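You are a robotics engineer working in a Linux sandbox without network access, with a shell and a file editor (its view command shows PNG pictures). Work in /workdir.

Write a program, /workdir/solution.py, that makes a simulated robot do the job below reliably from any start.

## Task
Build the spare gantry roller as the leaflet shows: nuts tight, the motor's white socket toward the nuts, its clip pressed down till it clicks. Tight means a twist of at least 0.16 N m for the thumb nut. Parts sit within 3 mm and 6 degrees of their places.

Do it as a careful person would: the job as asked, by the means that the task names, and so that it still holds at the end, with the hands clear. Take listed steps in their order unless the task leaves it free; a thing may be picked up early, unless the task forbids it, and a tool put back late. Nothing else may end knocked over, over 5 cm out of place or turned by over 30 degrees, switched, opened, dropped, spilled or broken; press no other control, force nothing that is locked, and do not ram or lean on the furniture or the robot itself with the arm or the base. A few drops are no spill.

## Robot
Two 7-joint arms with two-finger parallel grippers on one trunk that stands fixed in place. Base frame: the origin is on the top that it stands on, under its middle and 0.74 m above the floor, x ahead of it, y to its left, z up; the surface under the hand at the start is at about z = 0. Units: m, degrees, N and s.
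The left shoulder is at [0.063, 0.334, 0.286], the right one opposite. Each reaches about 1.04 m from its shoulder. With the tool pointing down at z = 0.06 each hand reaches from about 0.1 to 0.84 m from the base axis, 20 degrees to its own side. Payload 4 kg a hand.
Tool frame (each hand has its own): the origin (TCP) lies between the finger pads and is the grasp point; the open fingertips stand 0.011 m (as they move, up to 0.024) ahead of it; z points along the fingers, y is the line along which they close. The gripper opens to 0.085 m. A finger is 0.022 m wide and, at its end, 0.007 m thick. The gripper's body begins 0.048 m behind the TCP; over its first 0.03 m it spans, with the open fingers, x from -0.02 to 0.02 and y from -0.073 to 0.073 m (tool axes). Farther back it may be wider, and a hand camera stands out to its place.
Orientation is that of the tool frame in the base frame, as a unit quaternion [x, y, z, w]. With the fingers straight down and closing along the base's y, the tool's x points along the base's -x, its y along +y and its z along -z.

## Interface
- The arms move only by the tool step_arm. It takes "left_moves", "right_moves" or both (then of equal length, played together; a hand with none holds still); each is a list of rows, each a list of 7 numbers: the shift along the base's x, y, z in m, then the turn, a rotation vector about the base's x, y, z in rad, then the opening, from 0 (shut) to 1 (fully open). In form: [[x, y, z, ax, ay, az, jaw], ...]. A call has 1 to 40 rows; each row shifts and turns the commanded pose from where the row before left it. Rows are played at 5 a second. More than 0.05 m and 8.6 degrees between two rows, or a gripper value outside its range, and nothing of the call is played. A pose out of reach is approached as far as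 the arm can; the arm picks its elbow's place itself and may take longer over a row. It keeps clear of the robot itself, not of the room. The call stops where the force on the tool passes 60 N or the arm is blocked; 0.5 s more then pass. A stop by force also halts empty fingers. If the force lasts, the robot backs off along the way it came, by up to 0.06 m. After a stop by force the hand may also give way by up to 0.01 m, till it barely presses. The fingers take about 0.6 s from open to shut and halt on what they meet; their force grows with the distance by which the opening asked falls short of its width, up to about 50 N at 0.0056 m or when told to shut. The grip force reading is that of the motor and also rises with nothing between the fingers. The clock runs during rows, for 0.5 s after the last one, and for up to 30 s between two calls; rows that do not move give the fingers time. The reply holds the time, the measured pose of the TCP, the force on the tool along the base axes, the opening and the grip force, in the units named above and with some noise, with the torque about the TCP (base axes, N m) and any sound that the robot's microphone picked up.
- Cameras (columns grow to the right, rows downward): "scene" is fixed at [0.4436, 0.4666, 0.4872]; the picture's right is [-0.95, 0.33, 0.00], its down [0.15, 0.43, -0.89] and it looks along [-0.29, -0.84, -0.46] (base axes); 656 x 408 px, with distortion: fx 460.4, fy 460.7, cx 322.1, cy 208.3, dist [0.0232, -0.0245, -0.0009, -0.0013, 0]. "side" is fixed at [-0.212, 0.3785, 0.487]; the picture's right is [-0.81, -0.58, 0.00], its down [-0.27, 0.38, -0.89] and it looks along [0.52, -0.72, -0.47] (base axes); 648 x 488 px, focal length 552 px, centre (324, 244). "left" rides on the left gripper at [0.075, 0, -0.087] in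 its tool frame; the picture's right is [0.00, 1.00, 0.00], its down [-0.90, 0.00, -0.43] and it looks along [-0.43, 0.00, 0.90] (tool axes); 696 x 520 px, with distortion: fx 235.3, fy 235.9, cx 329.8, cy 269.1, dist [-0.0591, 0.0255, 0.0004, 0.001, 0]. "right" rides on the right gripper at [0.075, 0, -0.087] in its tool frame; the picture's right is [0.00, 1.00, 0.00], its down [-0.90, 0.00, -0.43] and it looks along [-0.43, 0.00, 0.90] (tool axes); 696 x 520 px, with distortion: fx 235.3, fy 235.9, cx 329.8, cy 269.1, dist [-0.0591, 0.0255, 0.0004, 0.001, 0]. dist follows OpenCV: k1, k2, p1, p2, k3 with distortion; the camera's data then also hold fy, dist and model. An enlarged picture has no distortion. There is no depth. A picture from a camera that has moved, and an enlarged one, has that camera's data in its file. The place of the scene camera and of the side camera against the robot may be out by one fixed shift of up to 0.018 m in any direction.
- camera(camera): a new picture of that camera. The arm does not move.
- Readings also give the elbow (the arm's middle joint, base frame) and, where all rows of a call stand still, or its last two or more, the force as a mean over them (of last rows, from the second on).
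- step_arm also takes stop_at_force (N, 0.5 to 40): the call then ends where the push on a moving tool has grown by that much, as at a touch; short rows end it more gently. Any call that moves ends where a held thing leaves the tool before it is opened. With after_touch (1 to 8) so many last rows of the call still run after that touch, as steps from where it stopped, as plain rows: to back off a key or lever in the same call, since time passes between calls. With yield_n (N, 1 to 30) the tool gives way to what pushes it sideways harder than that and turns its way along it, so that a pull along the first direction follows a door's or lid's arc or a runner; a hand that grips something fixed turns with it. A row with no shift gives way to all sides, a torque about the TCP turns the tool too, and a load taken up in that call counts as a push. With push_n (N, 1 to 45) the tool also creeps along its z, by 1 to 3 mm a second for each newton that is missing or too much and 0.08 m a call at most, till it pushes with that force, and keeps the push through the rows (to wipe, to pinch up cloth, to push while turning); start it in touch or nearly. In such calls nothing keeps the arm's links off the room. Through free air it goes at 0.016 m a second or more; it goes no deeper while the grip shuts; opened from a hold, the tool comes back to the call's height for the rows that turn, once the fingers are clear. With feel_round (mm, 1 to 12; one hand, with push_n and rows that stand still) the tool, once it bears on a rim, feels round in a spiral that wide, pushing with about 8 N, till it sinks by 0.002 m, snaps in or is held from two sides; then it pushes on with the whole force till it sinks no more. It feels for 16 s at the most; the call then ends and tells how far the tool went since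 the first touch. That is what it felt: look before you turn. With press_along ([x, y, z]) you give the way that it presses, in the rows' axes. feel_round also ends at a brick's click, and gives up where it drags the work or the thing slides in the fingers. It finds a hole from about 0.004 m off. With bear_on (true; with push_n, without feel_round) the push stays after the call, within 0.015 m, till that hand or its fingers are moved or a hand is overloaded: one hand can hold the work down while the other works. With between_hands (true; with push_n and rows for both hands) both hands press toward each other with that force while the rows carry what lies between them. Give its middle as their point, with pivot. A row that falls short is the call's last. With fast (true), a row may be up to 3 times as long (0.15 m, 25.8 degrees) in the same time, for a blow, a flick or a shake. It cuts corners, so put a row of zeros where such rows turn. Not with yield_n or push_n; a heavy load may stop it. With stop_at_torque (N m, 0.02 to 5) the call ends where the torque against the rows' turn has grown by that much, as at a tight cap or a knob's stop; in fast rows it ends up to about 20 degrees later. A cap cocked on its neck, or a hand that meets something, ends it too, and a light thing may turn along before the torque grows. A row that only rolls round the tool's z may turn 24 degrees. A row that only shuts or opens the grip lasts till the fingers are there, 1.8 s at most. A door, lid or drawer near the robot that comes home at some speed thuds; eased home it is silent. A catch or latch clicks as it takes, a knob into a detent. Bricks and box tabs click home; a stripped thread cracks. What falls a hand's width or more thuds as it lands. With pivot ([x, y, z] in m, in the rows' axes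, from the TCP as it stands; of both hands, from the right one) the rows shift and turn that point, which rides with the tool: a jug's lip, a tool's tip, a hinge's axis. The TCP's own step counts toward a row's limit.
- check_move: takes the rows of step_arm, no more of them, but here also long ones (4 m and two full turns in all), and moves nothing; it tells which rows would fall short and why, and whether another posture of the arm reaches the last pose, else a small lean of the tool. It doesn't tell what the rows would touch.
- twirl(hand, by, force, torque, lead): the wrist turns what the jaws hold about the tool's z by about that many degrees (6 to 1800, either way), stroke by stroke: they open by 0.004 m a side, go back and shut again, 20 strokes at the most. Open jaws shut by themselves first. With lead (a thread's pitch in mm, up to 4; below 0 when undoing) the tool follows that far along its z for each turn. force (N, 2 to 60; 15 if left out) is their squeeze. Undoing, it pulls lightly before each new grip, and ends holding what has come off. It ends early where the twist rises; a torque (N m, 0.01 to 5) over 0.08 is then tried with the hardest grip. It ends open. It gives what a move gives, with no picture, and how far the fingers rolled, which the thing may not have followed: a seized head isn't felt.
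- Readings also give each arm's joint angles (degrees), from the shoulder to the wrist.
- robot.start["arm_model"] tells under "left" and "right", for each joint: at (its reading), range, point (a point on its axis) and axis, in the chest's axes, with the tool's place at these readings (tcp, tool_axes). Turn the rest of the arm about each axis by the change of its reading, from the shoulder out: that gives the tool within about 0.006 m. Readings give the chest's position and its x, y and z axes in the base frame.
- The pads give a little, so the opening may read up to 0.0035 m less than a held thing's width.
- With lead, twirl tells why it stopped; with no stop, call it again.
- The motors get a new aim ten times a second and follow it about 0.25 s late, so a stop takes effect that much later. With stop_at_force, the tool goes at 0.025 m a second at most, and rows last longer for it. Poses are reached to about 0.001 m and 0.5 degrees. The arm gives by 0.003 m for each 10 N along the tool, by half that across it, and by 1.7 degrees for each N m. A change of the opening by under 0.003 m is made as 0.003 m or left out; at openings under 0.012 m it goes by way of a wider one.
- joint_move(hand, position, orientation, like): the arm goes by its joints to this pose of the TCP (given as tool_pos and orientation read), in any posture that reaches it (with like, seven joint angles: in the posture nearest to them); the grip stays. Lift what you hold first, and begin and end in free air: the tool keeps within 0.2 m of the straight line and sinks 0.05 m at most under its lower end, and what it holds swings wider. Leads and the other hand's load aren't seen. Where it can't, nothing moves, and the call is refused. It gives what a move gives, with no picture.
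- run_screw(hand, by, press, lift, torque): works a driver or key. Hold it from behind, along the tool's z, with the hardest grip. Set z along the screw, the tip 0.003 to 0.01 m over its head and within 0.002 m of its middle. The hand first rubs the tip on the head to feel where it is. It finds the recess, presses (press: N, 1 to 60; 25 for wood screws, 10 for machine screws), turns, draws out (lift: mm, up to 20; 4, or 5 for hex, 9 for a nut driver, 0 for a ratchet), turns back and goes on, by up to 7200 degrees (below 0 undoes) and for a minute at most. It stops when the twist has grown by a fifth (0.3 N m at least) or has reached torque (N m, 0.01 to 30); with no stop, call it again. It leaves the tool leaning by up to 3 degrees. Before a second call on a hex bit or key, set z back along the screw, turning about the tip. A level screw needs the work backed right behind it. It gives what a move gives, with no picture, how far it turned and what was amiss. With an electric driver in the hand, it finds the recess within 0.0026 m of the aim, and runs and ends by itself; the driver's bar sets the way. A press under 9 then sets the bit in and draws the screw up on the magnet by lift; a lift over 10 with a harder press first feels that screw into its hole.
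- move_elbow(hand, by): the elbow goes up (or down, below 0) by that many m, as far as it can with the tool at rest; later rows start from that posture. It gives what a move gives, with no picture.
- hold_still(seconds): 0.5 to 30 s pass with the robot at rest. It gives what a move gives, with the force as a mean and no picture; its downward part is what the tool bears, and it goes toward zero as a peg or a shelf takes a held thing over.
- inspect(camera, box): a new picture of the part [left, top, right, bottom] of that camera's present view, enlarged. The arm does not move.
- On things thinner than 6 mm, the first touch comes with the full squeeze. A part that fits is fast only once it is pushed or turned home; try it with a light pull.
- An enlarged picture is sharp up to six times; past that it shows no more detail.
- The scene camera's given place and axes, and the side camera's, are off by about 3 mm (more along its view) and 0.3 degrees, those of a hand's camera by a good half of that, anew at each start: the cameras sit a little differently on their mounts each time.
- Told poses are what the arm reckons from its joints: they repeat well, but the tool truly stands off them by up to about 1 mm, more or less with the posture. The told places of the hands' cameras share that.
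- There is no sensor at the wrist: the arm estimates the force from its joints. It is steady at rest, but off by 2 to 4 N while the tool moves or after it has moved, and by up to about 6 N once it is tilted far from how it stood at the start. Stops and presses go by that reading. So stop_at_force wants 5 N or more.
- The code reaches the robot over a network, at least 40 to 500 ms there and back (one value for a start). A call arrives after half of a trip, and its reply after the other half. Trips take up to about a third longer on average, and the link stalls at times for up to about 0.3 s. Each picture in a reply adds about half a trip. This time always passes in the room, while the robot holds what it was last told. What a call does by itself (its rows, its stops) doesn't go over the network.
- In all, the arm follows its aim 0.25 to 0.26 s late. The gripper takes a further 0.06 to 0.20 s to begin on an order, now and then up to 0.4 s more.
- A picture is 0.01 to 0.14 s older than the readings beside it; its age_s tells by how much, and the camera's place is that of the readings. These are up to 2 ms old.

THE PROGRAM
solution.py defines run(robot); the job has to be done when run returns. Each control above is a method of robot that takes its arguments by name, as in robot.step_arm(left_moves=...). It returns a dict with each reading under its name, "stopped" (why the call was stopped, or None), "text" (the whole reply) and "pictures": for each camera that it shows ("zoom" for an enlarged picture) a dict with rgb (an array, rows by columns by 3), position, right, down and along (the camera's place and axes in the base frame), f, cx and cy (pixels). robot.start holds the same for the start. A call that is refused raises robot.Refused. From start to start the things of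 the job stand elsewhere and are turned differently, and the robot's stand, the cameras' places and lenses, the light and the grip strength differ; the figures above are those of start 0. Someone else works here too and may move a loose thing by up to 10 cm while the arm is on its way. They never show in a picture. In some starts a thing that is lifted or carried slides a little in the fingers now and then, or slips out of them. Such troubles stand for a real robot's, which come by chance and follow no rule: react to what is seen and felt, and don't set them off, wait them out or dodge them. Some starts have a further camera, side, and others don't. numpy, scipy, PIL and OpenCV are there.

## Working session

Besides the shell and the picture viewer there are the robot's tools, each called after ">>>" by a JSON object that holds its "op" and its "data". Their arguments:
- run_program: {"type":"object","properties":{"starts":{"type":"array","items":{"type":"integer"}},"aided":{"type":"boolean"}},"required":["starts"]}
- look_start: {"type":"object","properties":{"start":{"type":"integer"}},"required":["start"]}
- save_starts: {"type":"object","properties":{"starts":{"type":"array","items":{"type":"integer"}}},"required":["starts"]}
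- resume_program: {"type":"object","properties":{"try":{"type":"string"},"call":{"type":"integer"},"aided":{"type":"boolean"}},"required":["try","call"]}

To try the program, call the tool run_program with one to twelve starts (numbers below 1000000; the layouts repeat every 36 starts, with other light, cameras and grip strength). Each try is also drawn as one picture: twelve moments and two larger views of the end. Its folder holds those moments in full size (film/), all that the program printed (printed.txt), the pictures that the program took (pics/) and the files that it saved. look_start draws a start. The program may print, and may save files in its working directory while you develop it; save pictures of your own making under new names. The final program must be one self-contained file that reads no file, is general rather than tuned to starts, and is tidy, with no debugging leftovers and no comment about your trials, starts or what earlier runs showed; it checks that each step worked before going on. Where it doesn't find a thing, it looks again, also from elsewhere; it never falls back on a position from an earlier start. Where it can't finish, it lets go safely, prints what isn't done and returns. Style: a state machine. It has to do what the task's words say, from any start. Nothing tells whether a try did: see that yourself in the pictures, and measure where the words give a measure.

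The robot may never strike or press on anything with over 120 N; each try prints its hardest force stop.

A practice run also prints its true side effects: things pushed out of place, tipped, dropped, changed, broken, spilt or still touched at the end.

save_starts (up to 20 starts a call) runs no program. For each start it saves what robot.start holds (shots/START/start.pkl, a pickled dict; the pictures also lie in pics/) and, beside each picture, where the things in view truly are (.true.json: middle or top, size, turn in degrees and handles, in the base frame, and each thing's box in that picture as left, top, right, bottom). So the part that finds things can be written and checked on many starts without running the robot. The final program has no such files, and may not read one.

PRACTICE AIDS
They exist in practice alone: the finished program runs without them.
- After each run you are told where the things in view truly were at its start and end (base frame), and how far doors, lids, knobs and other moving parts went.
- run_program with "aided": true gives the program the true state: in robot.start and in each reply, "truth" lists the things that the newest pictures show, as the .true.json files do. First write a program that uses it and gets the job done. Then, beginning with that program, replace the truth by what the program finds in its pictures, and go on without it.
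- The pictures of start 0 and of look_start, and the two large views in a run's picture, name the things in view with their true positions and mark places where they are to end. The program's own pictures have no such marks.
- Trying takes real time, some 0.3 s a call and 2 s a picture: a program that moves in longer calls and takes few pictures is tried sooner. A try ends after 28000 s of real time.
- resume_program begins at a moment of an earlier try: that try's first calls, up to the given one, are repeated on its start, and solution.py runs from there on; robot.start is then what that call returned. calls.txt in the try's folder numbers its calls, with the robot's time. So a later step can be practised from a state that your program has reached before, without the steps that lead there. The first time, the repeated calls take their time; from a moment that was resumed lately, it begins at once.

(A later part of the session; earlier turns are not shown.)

View /workdir/view/a.png

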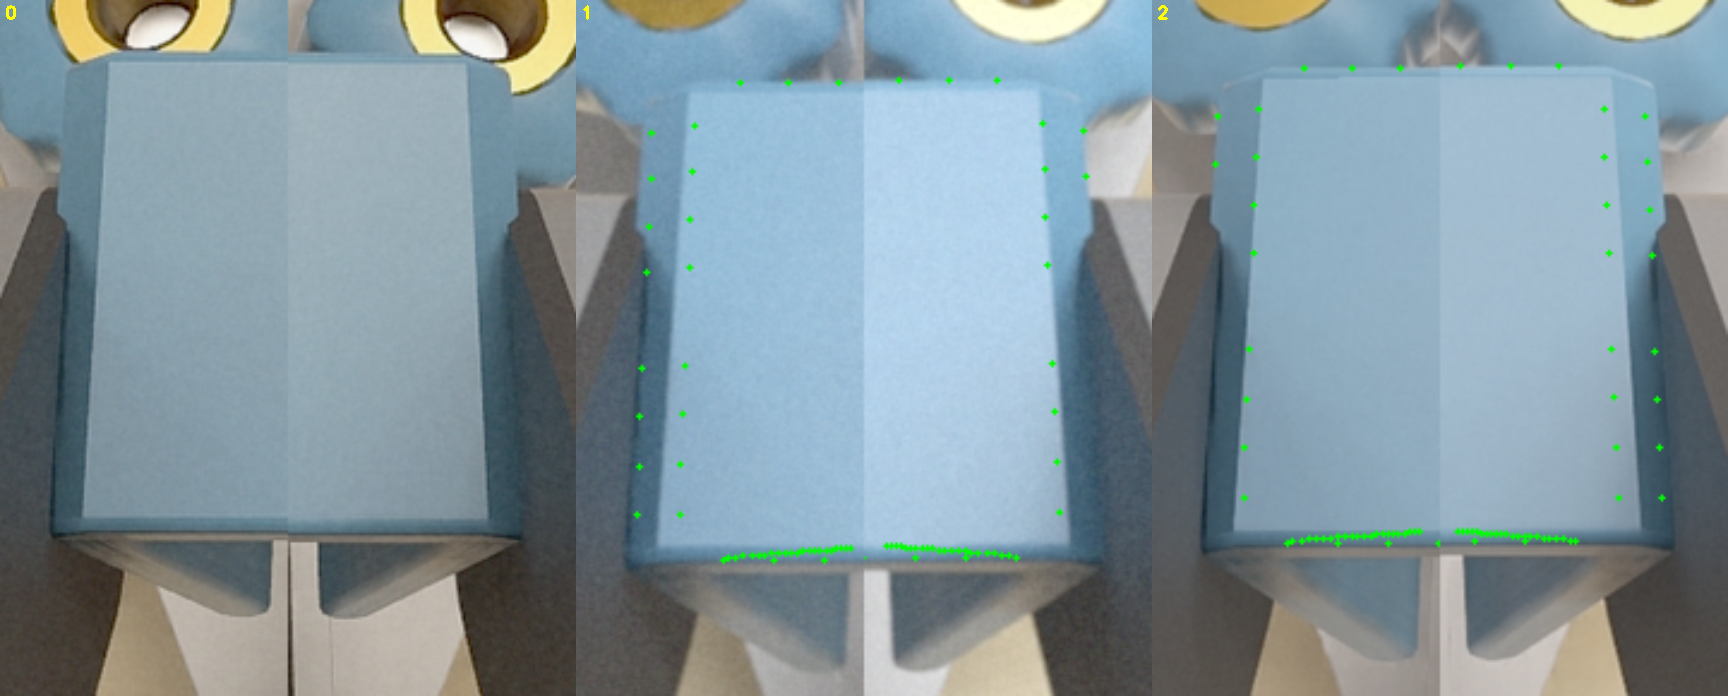

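```bash
cd /workdir && wc src/* && cat build.sh && ls
```

```text
   163    687   5485 src/a_geometry.py
   294   2128  15661 src/b_shapes.py
   242   1558  12588 src/c_vision.py
   286   1678  13958 src/d_arms.py
   277   1636  14252 src/e_planning.py
   237   1531  11420 src/f_bench.py
   247   1750  13416 src/g_grips.py
   172   1217  10500 src/h_lookout.py
   421   2100  19358 src/i_job.py
  2339  14285 116638 total
#!/bin/bash
cd /workdir
if [ "$1" = final ]; then cat src/[a-z]_*.py > solution.py; else cat src/[a-z]_*.py dev/hooks.py $1 > solution.py; fi
python -m py_compile solution.py && wc -l solution.py
__pycache__
build.sh
dev
pics
resume.sh
runs
shots
solution.py
src
src_ctx6
src_ctx8
src_ctx9
start0
view
```

```bash
cd /workdir && cat src/a_geometry.py src/b_shapes.py
```

```text
"""Builds the spare gantry roller on its jig.

The parts are found by fitting their known shapes to the hand cameras' pictures.
A small planner picks the hand, the grip and the arm's posture, and a state
machine takes every part through finding, picking, seating and checking.
Poses are 4 x 4 matrices in metres; the drawings of the parts are in millimetres.
"""
import contextlib
import copy
import functools
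import itertools
import re
from dataclasses import dataclass, replace

import cv2
import numpy as np
from scipy import ndimage
from scipy.optimize import least_squares
from scipy.spatial import ConvexHull, cKDTree
from scipy.spatial.transform import Rotation

MM = 0.001
DEG = np.pi / 180
HANDS = ("left", "right")


# ---------------------------------------------------------------- geometry

def norm(vectors):
    return np.linalg.norm(vectors, axis=-1)


def unit(vectors):
    return vectors / (norm(vectors)[..., None] + 1e-12)


def frame(axes=np.eye(3), place=(0, 0, 0)):
    pose = np.eye(4)
    pose[:3, :3], pose[:3, 3] = axes, place
    return pose


def shift(x=0.0, y=0.0, z=0.0):
    return frame(place=(x, y, z))


def turn(axis, degrees):
    return frame(Rotation.from_euler(axis, degrees, degrees=True).as_matrix())


def inverse(pose):
    return frame(pose[:3, :3].T, -pose[:3, :3].T @ pose[:3, 3])


def carry(pose, points):
    return np.asarray(points) @ pose[:3, :3].T + pose[:3, 3]


def nudged(pose, step):
    """The pose shifted by step[:3] and turned about its own origin by step[3:]."""
    return frame(Rotation.from_rotvec(step[3:]).as_matrix() @ pose[:3, :3], pose[:3, 3] + step[:3])


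def step_between(start, end):
    spin = Rotation.from_matrix(end[:3, :3] @ start[:3, :3].T).as_rotvec()
    return np.r_[end[:3, 3] - start[:3, 3], spin]


def spin_to(pose, like):
    """The turn about the pose's own z, in degrees, that brings its x nearest to the other pose's."""
    return np.arctan2(like[:3, 0] @ pose[:3, 1], like[:3, 0] @ pose[:3, 0]) / DEG


def despun(pose, like):
    return pose @ turn("z", spin_to(pose, like))


def circle(radius, x=0.0, y=0.0, count=64):
    angles = np.arange(count) * 2 * np.pi / count
    return np.c_[x + radius * np.cos(angles), y + radius * np.sin(angles)]


def rectangle(x0, x1, y0, y1):
    return np.array([(x1, y0), (x1, y1), (x0, y1), (x0, y0)], float)


def octagon(half, cut):
    far = half - cut
    return np.array([(half, -far), (half, far), (far, half), (-far, half),
                     (-half, far), (-half, -far), (-far, -half), (far, -half)])


def rounded(corners, radii, count=8):
    """A convex, anticlockwise polygon with its corners rounded off."""
    corners = np.asarray(corners, float)
    outward = unit(np.roll(corners, -1, 0) - corners)[:, ::-1] * (1, -1)
    arcs = []
    for corner, radius, before, after in zip(corners, radii, np.roll(outward, 1, 0), outward):
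        middle = corner - radius * (before + after) / (1 + before @ after)
        angles = np.arctan2(before[1], before[0]) + np.linspace(0, np.arccos(before @ after), count)
        arcs.append(middle + radius * np.c_[np.cos(angles), np.sin(angles)])
    return np.vstack(arcs)


def raised(outline, z):
    return np.c_[outline, np.full(len(outline), z)]


class Solid:
    """A convex body, kept as its corners and the planes that bound it."""

    def __init__(self, corners, planes=None):
        self.corners = np.asarray(corners, float)
        if planes is None:
            planes = np.unique(ConvexHull(self.corners).equations.round(6), axis=0)
        self.planes = planes
        self.middle = (self.corners.min(0) + self.corners.max(0)) / 2
        self.radius = norm(self.corners - self.middle).max()

    def moved(self, pose):
        return Solid(carry(pose, self.corners), self.planes @ inverse(pose))

    def distance(self, points):
        return (points @ self.planes[:, :3].T + self.planes[:, 3]).max(-1)

    def blocks(self, points, eye, inset):
        """Which of the sight lines from the eye to the points pass through the body."""
        near = points @ self.planes[:, :3].T + self.planes[:, 3] + inset
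        far = self.planes[:, :3] @ eye + self.planes[:, 3] + inset
        crossing = near / np.where(near == far, 1e-12, near - far)
        enters = np.where(near > 0, np.where(far > 0, np.inf, crossing), 0).max(1)
        return enters < np.where(far > 0, crossing, 1).min(1)


def prism(outline, z0, z1):
    """The solid over a convex outline; all in millimetres."""
    return Solid(np.vstack([raised(outline, z0), raised(outline, z1)]) * MM)


def box(x0, x1, y0, y1, z0, z1):
    return prism(rectangle(x0, x1, y0, y1), z0, z1)


def hidden(points, eye, solids, inset=-MM):
    result = np.zeros(len(points), bool)
    sights = unit(points - eye)
    for solid in solids:
        offset = solid.middle - eye
        close = offset @ offset - (sights @ offset) ** 2 < (solid.radius + abs(inset)) ** 2
        close = np.flatnonzero(close & ~result)
        if len(close):
            result[close] = solid.blocks(points[close], eye, inset)
    return result


def distance_to(solids, points, cap):
    """Distance from each point to the nearest solid, at most cap."""
    result = np.full(len(points), float(cap))
    for solid in solids:
        close = np.flatnonzero(((points - solid.middle) ** 2).sum(1) < (solid.radius + cap) ** 2)
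        if len(close):
            result[close] = np.minimum(result[close], solid.distance(points[close]))
    return result


# ---------------------------------------------------------------- drawings of the parts

GREY, BLUE, ORANGE, DARK, WOOD, TABLE = range(6)
UP, DOWN, OUT, IN = (0, 1), (0, -1), (1, 0), (-1, 0)


def mirrors_bench(pose, faces, sights):
    return (2 * (faces * sights).sum(-1, keepdims=True) * faces - sights) @ pose[2, :3] < 0


class Shape:
    """A thing as a camera sees it: edges, coloured patches and convex solids.

    An edge sample lies between two faces. It counts in full where just one of
    them is turned to the camera, by its crease weight where both are, and
    less as it is foreshortened.
    The faces of a shiny thing hardly show where they mirror the bench.
    """

    def __init__(self, name, pitch, shiny=False):
        self.name, self.pitch, self.shiny = name, pitch, shiny
        self.rims = np.zeros((0, 13))
        self.patches = np.zeros((0, 7))
        self.barrels, self.solids = [], []

    def _add(self, points, tangents, face, other_face, crease):
        columns = [np.broadcast_to(c, points.shape) for c in (points * MM, tangents, face, other_face)]
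        self.rims = np.vstack([self.rims, np.c_[np.hstack(columns), np.full(len(points), crease)]])

    def line(self, start, end, face, other_face=None, crease=1.0):
        start, end = np.array(start, float), np.array(end, float)
        count = max(2, int(norm(end - start) / self.pitch))
        points = start + np.outer((np.arange(count) + 0.5) / count, end - start)
        self._add(points, unit(end - start), face, face if other_face is None else other_face, crease)

    def loop(self, outline, z, face, other_face=None, crease=1.0):
        """A closed edge at height z; the faces' normals are (outward, upward) pairs."""
        sides = np.roll(outline, -1, 0) - outline
        walked = np.r_[0, np.cumsum(norm(sides))]
        count = max(10, int(walked[-1] / self.pitch))
        at = (np.arange(count) + 0.5) * walked[-1] / count
        side = np.searchsorted(walked, at) - 1
        along = unit(sides)[side]
        points = outline[side] + along * (at - walked[side])[:, None]
        faces = [raised(along[:, ::-1] * (out, -out), up) for out, up in (face, other_face or face)]
        self._add(raised(points, z), raised(along, 0), *faces, crease)

    def block(self, outline, z0, z1, top=0.5, bottom=0.5, uprights=None):
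        """A prism; top, bottom and uprights are crease weights, None for no such edges."""
        self.solids.append(prism(outline[::max(1, len(outline) // 16)], z0, z1))
        for z, face, crease in ((z1, UP, top), (z0, DOWN, bottom)):
            if crease is not None:
                self.loop(outline, z, face, OUT, crease)
        if uprights is not None:
            outward = raised(unit(np.roll(outline, -1, 0) - outline)[:, ::-1] * (1, -1), 0)
            for corner, before, after in zip(outline, np.roll(outward, 1, 0), outward):
                self.line((*corner, z0), (*corner, z1), before, after, uprights)

    def barrel(self, radius, z0, z1, x=0.0, y=0.0):
        """A cylinder's two flanks, which wander with the viewpoint."""
        heights = np.linspace(z0, z1, max(3, int((z1 - z0) / self.pitch))) * MM
        self.barrels.append((np.array([x, y]) * MM, radius * MM, heights))

    def paint(self, colour, points, face):
        points = np.asarray(points, float) * MM
        self.patches = np.vstack([self.patches, np.c_[points, np.broadcast_to(face, points.shape),
                                                     np.full(len(points), colour)]])

    def placed(self, pose):
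        return [solid.moved(pose) for solid in self.solids]

    def edges(self, pose, eye, blockers=()):
        """Points, tangents and weights of the edges that the eye sees, in the shape's frame."""
        own_eye = carry(inverse(pose), eye)
        sights = unit(own_eye - self.rims[:, :3])
        faces = np.stack([self.rims[:, 6:9], self.rims[:, 9:12]])
        facing = (faces * sights).sum(2) > 0.05
        weights = np.choose(facing.sum(0), [0.0, 1.0, self.rims[:, 12]])
        if self.shiny:
            weights *= np.where((facing & ~mirrors_bench(pose, faces, sights)).any(0), 1, 0.2)
        rows = [np.c_[self.rims[:, :6], weights]]
        for middle, radius, heights in self.barrels:
            offset = own_eye[:2] - middle
            if norm(offset) > 0.15 * norm(own_eye):
                bearing, spread = np.arctan2(offset[1], offset[0]), np.arccos(radius / norm(offset))
                for angle in (bearing - spread, bearing + spread):
                    x, y = middle + radius * np.array([np.cos(angle), np.sin(angle)])
                    rows.append([(x, y, z, 0, 0, 1, 0.4 if self.shiny else 1) for z in heights])
        rows = np.vstack(rows)
        rows[:, 6] *= norm(np.cross(rows[:, 3:6], unit(own_eye - rows[:, :3])))
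        rows = rows[rows[:, 6] > 0]
        rows = rows[self._in_sight(rows[:, :3], pose, eye, blockers)]
        return rows[:, :3], rows[:, 3:6], rows[:, 6]

    def colours(self, pose, eye, blockers=()):
        sights = unit(carry(inverse(pose), eye) - self.patches[:, :3])
        faces = self.patches[:, 3:6]
        rows = self.patches[((faces * sights).sum(1) > 0.3) & ~(self.shiny & mirrors_bench(pose, faces, sights))]
        rows = rows[self._in_sight(rows[:, :3], pose, eye, blockers)]
        return rows[:, :3], rows[:, 6].astype(int)

    def _in_sight(self, points, pose, eye, blockers):
        free = ~hidden(points, carry(inverse(pose), eye), self.solids, 0.9 * MM)
        return free & ~hidden(carry(pose, points), eye, blockers, -0.3 * MM)


BOLTS = ((0, 42), (0, -42), (-51.5, 0))
PINS = ((26.27, 14), (26.27, -14))
BOLT_TIP, PIN_TIP = 65.6, 49.8
SEAT_X, PLATE_TOP, CLIP_TOP = 47.25, 58.1, 52.3


def draw_board(shape):
    """Origin on the bench between the two side bolts, x toward the motor's end."""
    shape.block(rounded(rectangle(-81.7, 86.3, -85, 85), [12.2] * 4), 0, 12, top=0.7, bottom=0.2)
    shape.paint(WOOD, [(x, y, 12) for x in (-65, -35, 0, 35, 70) for y in (-73, 73)], (0, 0, 1))
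    shape.paint(WOOD, [(x, y, 12) for x in (-65, 72) for y in (-47, 47)], (0, 0, 1))
    return shape


def draw_base(shape):
    """The black plate with the bolts and pins, which lies on the board with a little play."""
    corners = [(73.87, -28.14), (73.87, 28.14), (-2.64, 62.34), (-79.08, 0), (-2.64, -62.34)]
    shape.block(rounded(corners, [6.8, 6.8, 18.06, 17.5, 18.06]), 11.6, 14.9, top=0)
    for x, y in BOLTS:
        shape.solids.append(prism(circle(4, x, y, 8), 15, BOLT_TIP))
        shape.loop(circle(3, x, y), BOLT_TIP, UP)
        shape.barrel(4, 48, 63, x, y)
    for x, y in PINS:
        shape.solids += [prism(circle(5, x, y, 8), 15, 30), prism(circle(2.4, x, y, 8), 30, PIN_TIP)]
        shape.barrel(2.4, 42, 48, x, y)
    shape.paint(DARK, [(x, y, 15) for x in (-25, 0, 45, 62) for y in (-20, 0, 20)], (0, 0, 1))
    return shape


def draw_leaflet():
    """Origin in the middle of the lower edge; only the foot's edges and colours are drawn."""
    leaflet = Shape("leaflet", 5)
    slope = np.array([0.5, 0, 0.866])
    ends = np.array([(0, 210, 1), (0, -210, 1)])
    leaflet.line(*ends, (0, 0, 1))
    for end in ends:
        leaflet.line(end, end + 50 * slope, (0, 0, 1))
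    leaflet.solids.append(Solid(np.vstack([ends, ends + 318 * slope, ends + (190, 0, 0)]) * MM))
    leaflet.paint(GREY, [(7, y, 12) for y in np.linspace(-200, 200, 15)], (0, 0, 1))
    leaflet.paint(TABLE, [(-10, y, 0) for y in np.linspace(-200, 200, 11)], (0, 0, 1))
    leaflet.paint(TABLE, [(x, y, 0) for x in (0, 5) for y in (-222, 222)], (0, 0, 1))
    return leaflet


def draw_both_ends(shape, half_height, rims, patches):
    """Rims as (radius, depth, face, other face, crease) and patches as (colour, radius)."""
    for side in (1, -1):
        for radius, depth, face, other, crease in rims:
            shape.loop(circle(radius), side * (half_height - depth),
                       (face[0], side * face[1]), (other[0], side * other[1]), crease)
        for colour, radius in patches:
            shape.paint(colour, raised(circle(radius, count=10), side * half_height), (0, 0, side))


BEVEL, COUNTERSINK = (0.7, 0.7), (-0.7, 0.7)


def draw_spacer():
    spacer = Shape("spacer", 1.2)
    spacer.solids.append(prism(circle(8, count=12), -5, 5))
    draw_both_ends(spacer, 5, [(8.01, 0.73, BEVEL, OUT, 0.4), (7.3, 0, UP, BEVEL, 0.3),
                               (4.83, 0, UP, COUNTERSINK, 0.4), (4.1, 0.73, COUNTERSINK, IN, 0.8)], [(GREY, 6.2)])
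    spacer.barrel(8, -3.5, 3.5)
    for face in raised(circle(1, count=8), 0):
        spacer.paint(GREY, [8 * face], face)
    return spacer


def draw_idler():
    idler = Shape("idler", 1.2, shiny=True)
    idler.solids += [prism(circle(radius, count=12), z0, z1) for radius, z0, z1 in ((9, 4, 6), (6.5, -6, 6), (9, -6, -4))]
    draw_both_ends(idler, 6, [(9.02, 0, UP, OUT, 0.7), (9.02, 1.2, DOWN, OUT, 0.4), (4.68, 0, UP, UP, 0.6),
                              (4.07, 0, UP, UP, 0.6), (2.5, 0, UP, IN, 1.5)], [(GREY, 7), (GREY, 3.4)])
    idler.barrel(6.4, -4, 4)
    for face in raised(circle(1, count=16), 0):
        idler.paint(GREY, [6.4 * face + (0, 0, z) for z in (-3, 0, 3)], face)
    return idler


def draw_wheel():
    wheel = Shape("wheel", 2)
    wheel.solids += [prism(circle(radius, count=16), z0, z1)
                     for radius, z0, z1 in ((17, 4.5, 7), (13, -7, 7), (17, -7, -4.5))]
    draw_both_ends(wheel, 7, [(17, 0.81, BEVEL, OUT, 0.3), (16.35, 0, UP, BEVEL, 0.2), (10.5, 0, UP, UP, 1),
                              (9.25, 0.64, UP, UP, 1), (5.97, 0.47, UP, UP, 0.7)], [(ORANGE, 13), (ORANGE, 15), (DARK, 7.5)])
    for face in raised(circle(1, count=8), 0):
        wheel.paint(ORANGE, [14 * face], face)
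    return wheel


def draw_nut():
    """The knob with its ten lobes is at +z, the narrow boss at -z."""
    nut = Shape("nut", 1.2)
    nut.solids += [prism(circle(14, count=16), -2, 8), prism(circle(8.7, count=12), -9, -2)]
    lobes = circle(13.82 - 0.68 * np.cos(np.arange(120) * np.pi / 6), count=120)
    nut.loop(lobes, 7.5, UP, OUT, 0.1)
    nut.loop(lobes, -1.5, DOWN, OUT, 0.1)
    nut.loop(circle(6.93), 9, UP)
    nut.loop(circle(4.43), 9, UP, COUNTERSINK, 0.7)
    nut.loop(circle(3.72), 8.2, COUNTERSINK, IN, 0.3)
    nut.loop(circle(8.7), -9, DOWN, OUT, 0.4)
    nut.loop(circle(3.5), -9, DOWN, IN)
    nut.barrel(8.7, -8.5, -4)
    nut.paint(ORANGE, raised(circle(5.7, count=10), 9), (0, 0, 1))
    nut.paint(BLUE, raised(circle(10, count=12), 9), (0, 0, 1))
    nut.paint(BLUE, np.vstack([raised(circle(11.5, count=12), -3), raised(circle(6.3, count=8), -9)]), (0, 0, -1))
    for face in raised(circle(1, count=12), 0):
        nut.paint(BLUE, [13.8 * face + (0, 0, 3), 8.7 * face - (0, 0, 6)], face)
    return nut


def draw_plate():
    """Origin on the top face, between the side holes; axes as on the jig."""
    plate = Shape("plate", 3)
    corners = [(73.45, -27.8), (73.45, 27.8), (-2.7, 61.76), (-78.4, 0), (-2.7, -61.76)]
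    plate.block(rounded(corners, [6.7, 6.7, 17.05, 16.8, 17.05]), -8.2, 0, top=0.4, bottom=0.4)
    for x, y in BOLTS:
        plate.loop(circle(4.48, x, y), 0, UP, UP, 1.5)
    plate.loop(circle(11.6, SEAT_X, 0), 0, UP, UP, 0.7)
    plate.loop(rounded(rectangle(SEAT_X - 24.6, SEAT_X + 24.6, -28.55, 28.55), [3] * 4), 9, UP, OUT, 0.6)
    for side in (1, -1):
        near, far = sorted(SEAT_X + side * np.array([21.45, 24.6]))
        plate.solids.append(box(near, far, -28.5, 28.5, -2, 9))
        plate.solids.append(box(SEAT_X - 24.6, SEAT_X + 24.6, *sorted((side * 25.2, side * 28.5)), -2, 9))
        plate.line((SEAT_X + side * 21.45, -20, 9), (SEAT_X + side * 21.45, 20, 9), (0, 0, 1), crease=0.6)
        plate.line((SEAT_X - 9, side * 25.2, 9), (SEAT_X + 9, side * 25.2, 9), (0, 0, 1), crease=0.6)
    plate.solids.append(box(-27, 14.5, -4, 4, -2, 14))
    plate.paint(GREY, [(x, side * y, 0) for side in (1, -1) for x, y in
                       ((-62, 2), (-42, 14), (-25, 28), (-20, 14), (0, 16), (-10, 44), (0, 30), (13, 44), (30, 38))], (0, 0, 1))
    return plate


def draw_motor():
    """Origin in the middle of the front face, z toward the back, the socket on the -x side."""
    motor = Shape("motor", 2.5)
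    motor.block(octagon(21, 3.9), 0, 8.3, top=None, bottom=0.1, uprights=0)
    motor.block(octagon(20.85, 6.2), 8.3, 39, top=None, bottom=None, uprights=0)
    motor.block(octagon(21, 3.9), 39, 47.3, top=0.1, bottom=None, uprights=0)
    motor.solids += [prism(circle(7.9, count=10), -28, 0), box(-26.5, -20, -8, 8, 36.2, 44.8)]
    motor.barrel(7.9, -24, -11)
    for x, y in itertools.product((15.5, -15.5), repeat=2):
        motor.loop(circle(2.9, x, y), 47.8, UP)
    motor.loop(rectangle(5.5, 18.1, -11.6, 11.6), 47.9, UP)
    for y in (-8, 8):
        motor.line((-26.5, y, 37), (-26.5, y, 44), (-1, 0, 0), (0, np.sign(y), 0), 0.4)
        motor.line((-26, y, 44.8), (-21.5, y, 44.8), (0, 0, 1), (0, np.sign(y), 0), 0.4)
    for z, face in ((36.2, -1), (44.8, 1)):
        motor.line((-26.5, -7, z), (-26.5, 7, z), (-1, 0, 0), (0, 0, face), 0.4)
    motor.paint(GREY, [(-24, y, 44.8) for y in (-5, 0, 5)] + [(16, y, 48) for y in (-9, 0, 9)], (0, 0, 1))
    motor.paint(DARK, [(x, y, 48) for x in (-15, -7, 0) for y in (-9, 9)], (0, 0, 1))
    motor.paint(GREY, [(-26.5, y, z) for y in (-7, 0, 7) for z in (36.9, 44.1)], (-1, 0, 0))
    for face, across in zip(raised(circle(1, count=4), 0), raised(np.roll(circle(1, count=4), 1, 0), 0)):
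        motor.paint(DARK, [21 * face + k * across + (0, 0, z) for k in (-12, 12) for z in (5, 24, 43)], face)
        motor.paint(GREY, [7 * face + (0, 0, -14)], face)
    for y in (-8, 8):
        motor.paint(GREY, [(-24, y, z) for z in (38, 40.5, 43)], (0, np.sign(y), 0))
    return motor


def draw_clip():
    """Origin between the tips of the legs, z toward the bridge, y from leg to leg."""
    clip = Shape("clip", 2)
    outer, inner, top, under, half = 24.65, 21.72, CLIP_TOP, 48.7, 9.82
    clip.solids += [box(-half, half, inner, outer, 0, top), box(-half, half, -outer, -inner, 0, top),
                    box(-half, half, -outer, outer, under, top)]
    for x, side in itertools.product((1, -1), repeat=2):
        flank = (x, 0, 0)
        clip.line((x * half, side * outer, 3), (x * half, side * outer, top - 3), flank, (0, side, 0), 0.4)
        clip.line((x * half, side * inner, 3), (x * half, side * inner, under - 3), flank, (0, -side, 0), 0.4)
        clip.line((x * half, side, top), (x * half, side * (outer - 3), top), flank, (0, 0, 1), 0.4)
        clip.line((x * half, 0, under), (x * half, side * 19, under), flank, (0, 0, -1), 0.4)
        clip.paint(BLUE, [(x * half, side * 23.2, z) for z in (6, 18, 30, 42)] + [(x * half, side * 10, 50.2)], flank)
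        clip.paint(BLUE, [(x * 5, side * outer, z) for z in (10, 40)], (0, side, 0))
        clip.paint(BLUE, [(x * 5, side * inner, z) for z in (10, 30)], (0, -side, 0))
        clip.paint(BLUE, [(x * 5, side * y, top) for y in (6, 18)], (0, 0, 1))
        bevel = (0, side * 0.7, 0.7)
        clip.line((x, side * outer, top - 2.2), (x * 9, side * outer, top - 2.2), (0, side, 0), bevel, 0.3)
        clip.line((x, side * (outer - 2.2), top), (x * 9, side * (outer - 2.2), top), (0, 0, 1), bevel, 0.6)
        clip.line((x, side * 23.2, 0), (x * 9, side * 23.2, 0), (0, side, 0.1), (0, -side, 0.1))
    return clip


BOARD, BASE = draw_board(Shape("board", 4)), draw_base(Shape("base", 3))
JIG, LEAFLET = draw_base(draw_board(Shape("jig", 4))), draw_leaflet()
SPACER, IDLER, WHEEL, NUT = draw_spacer(), draw_idler(), draw_wheel(), draw_nut()
PLATE, MOTOR, CLIP = draw_plate(), draw_motor(), draw_clip()
```

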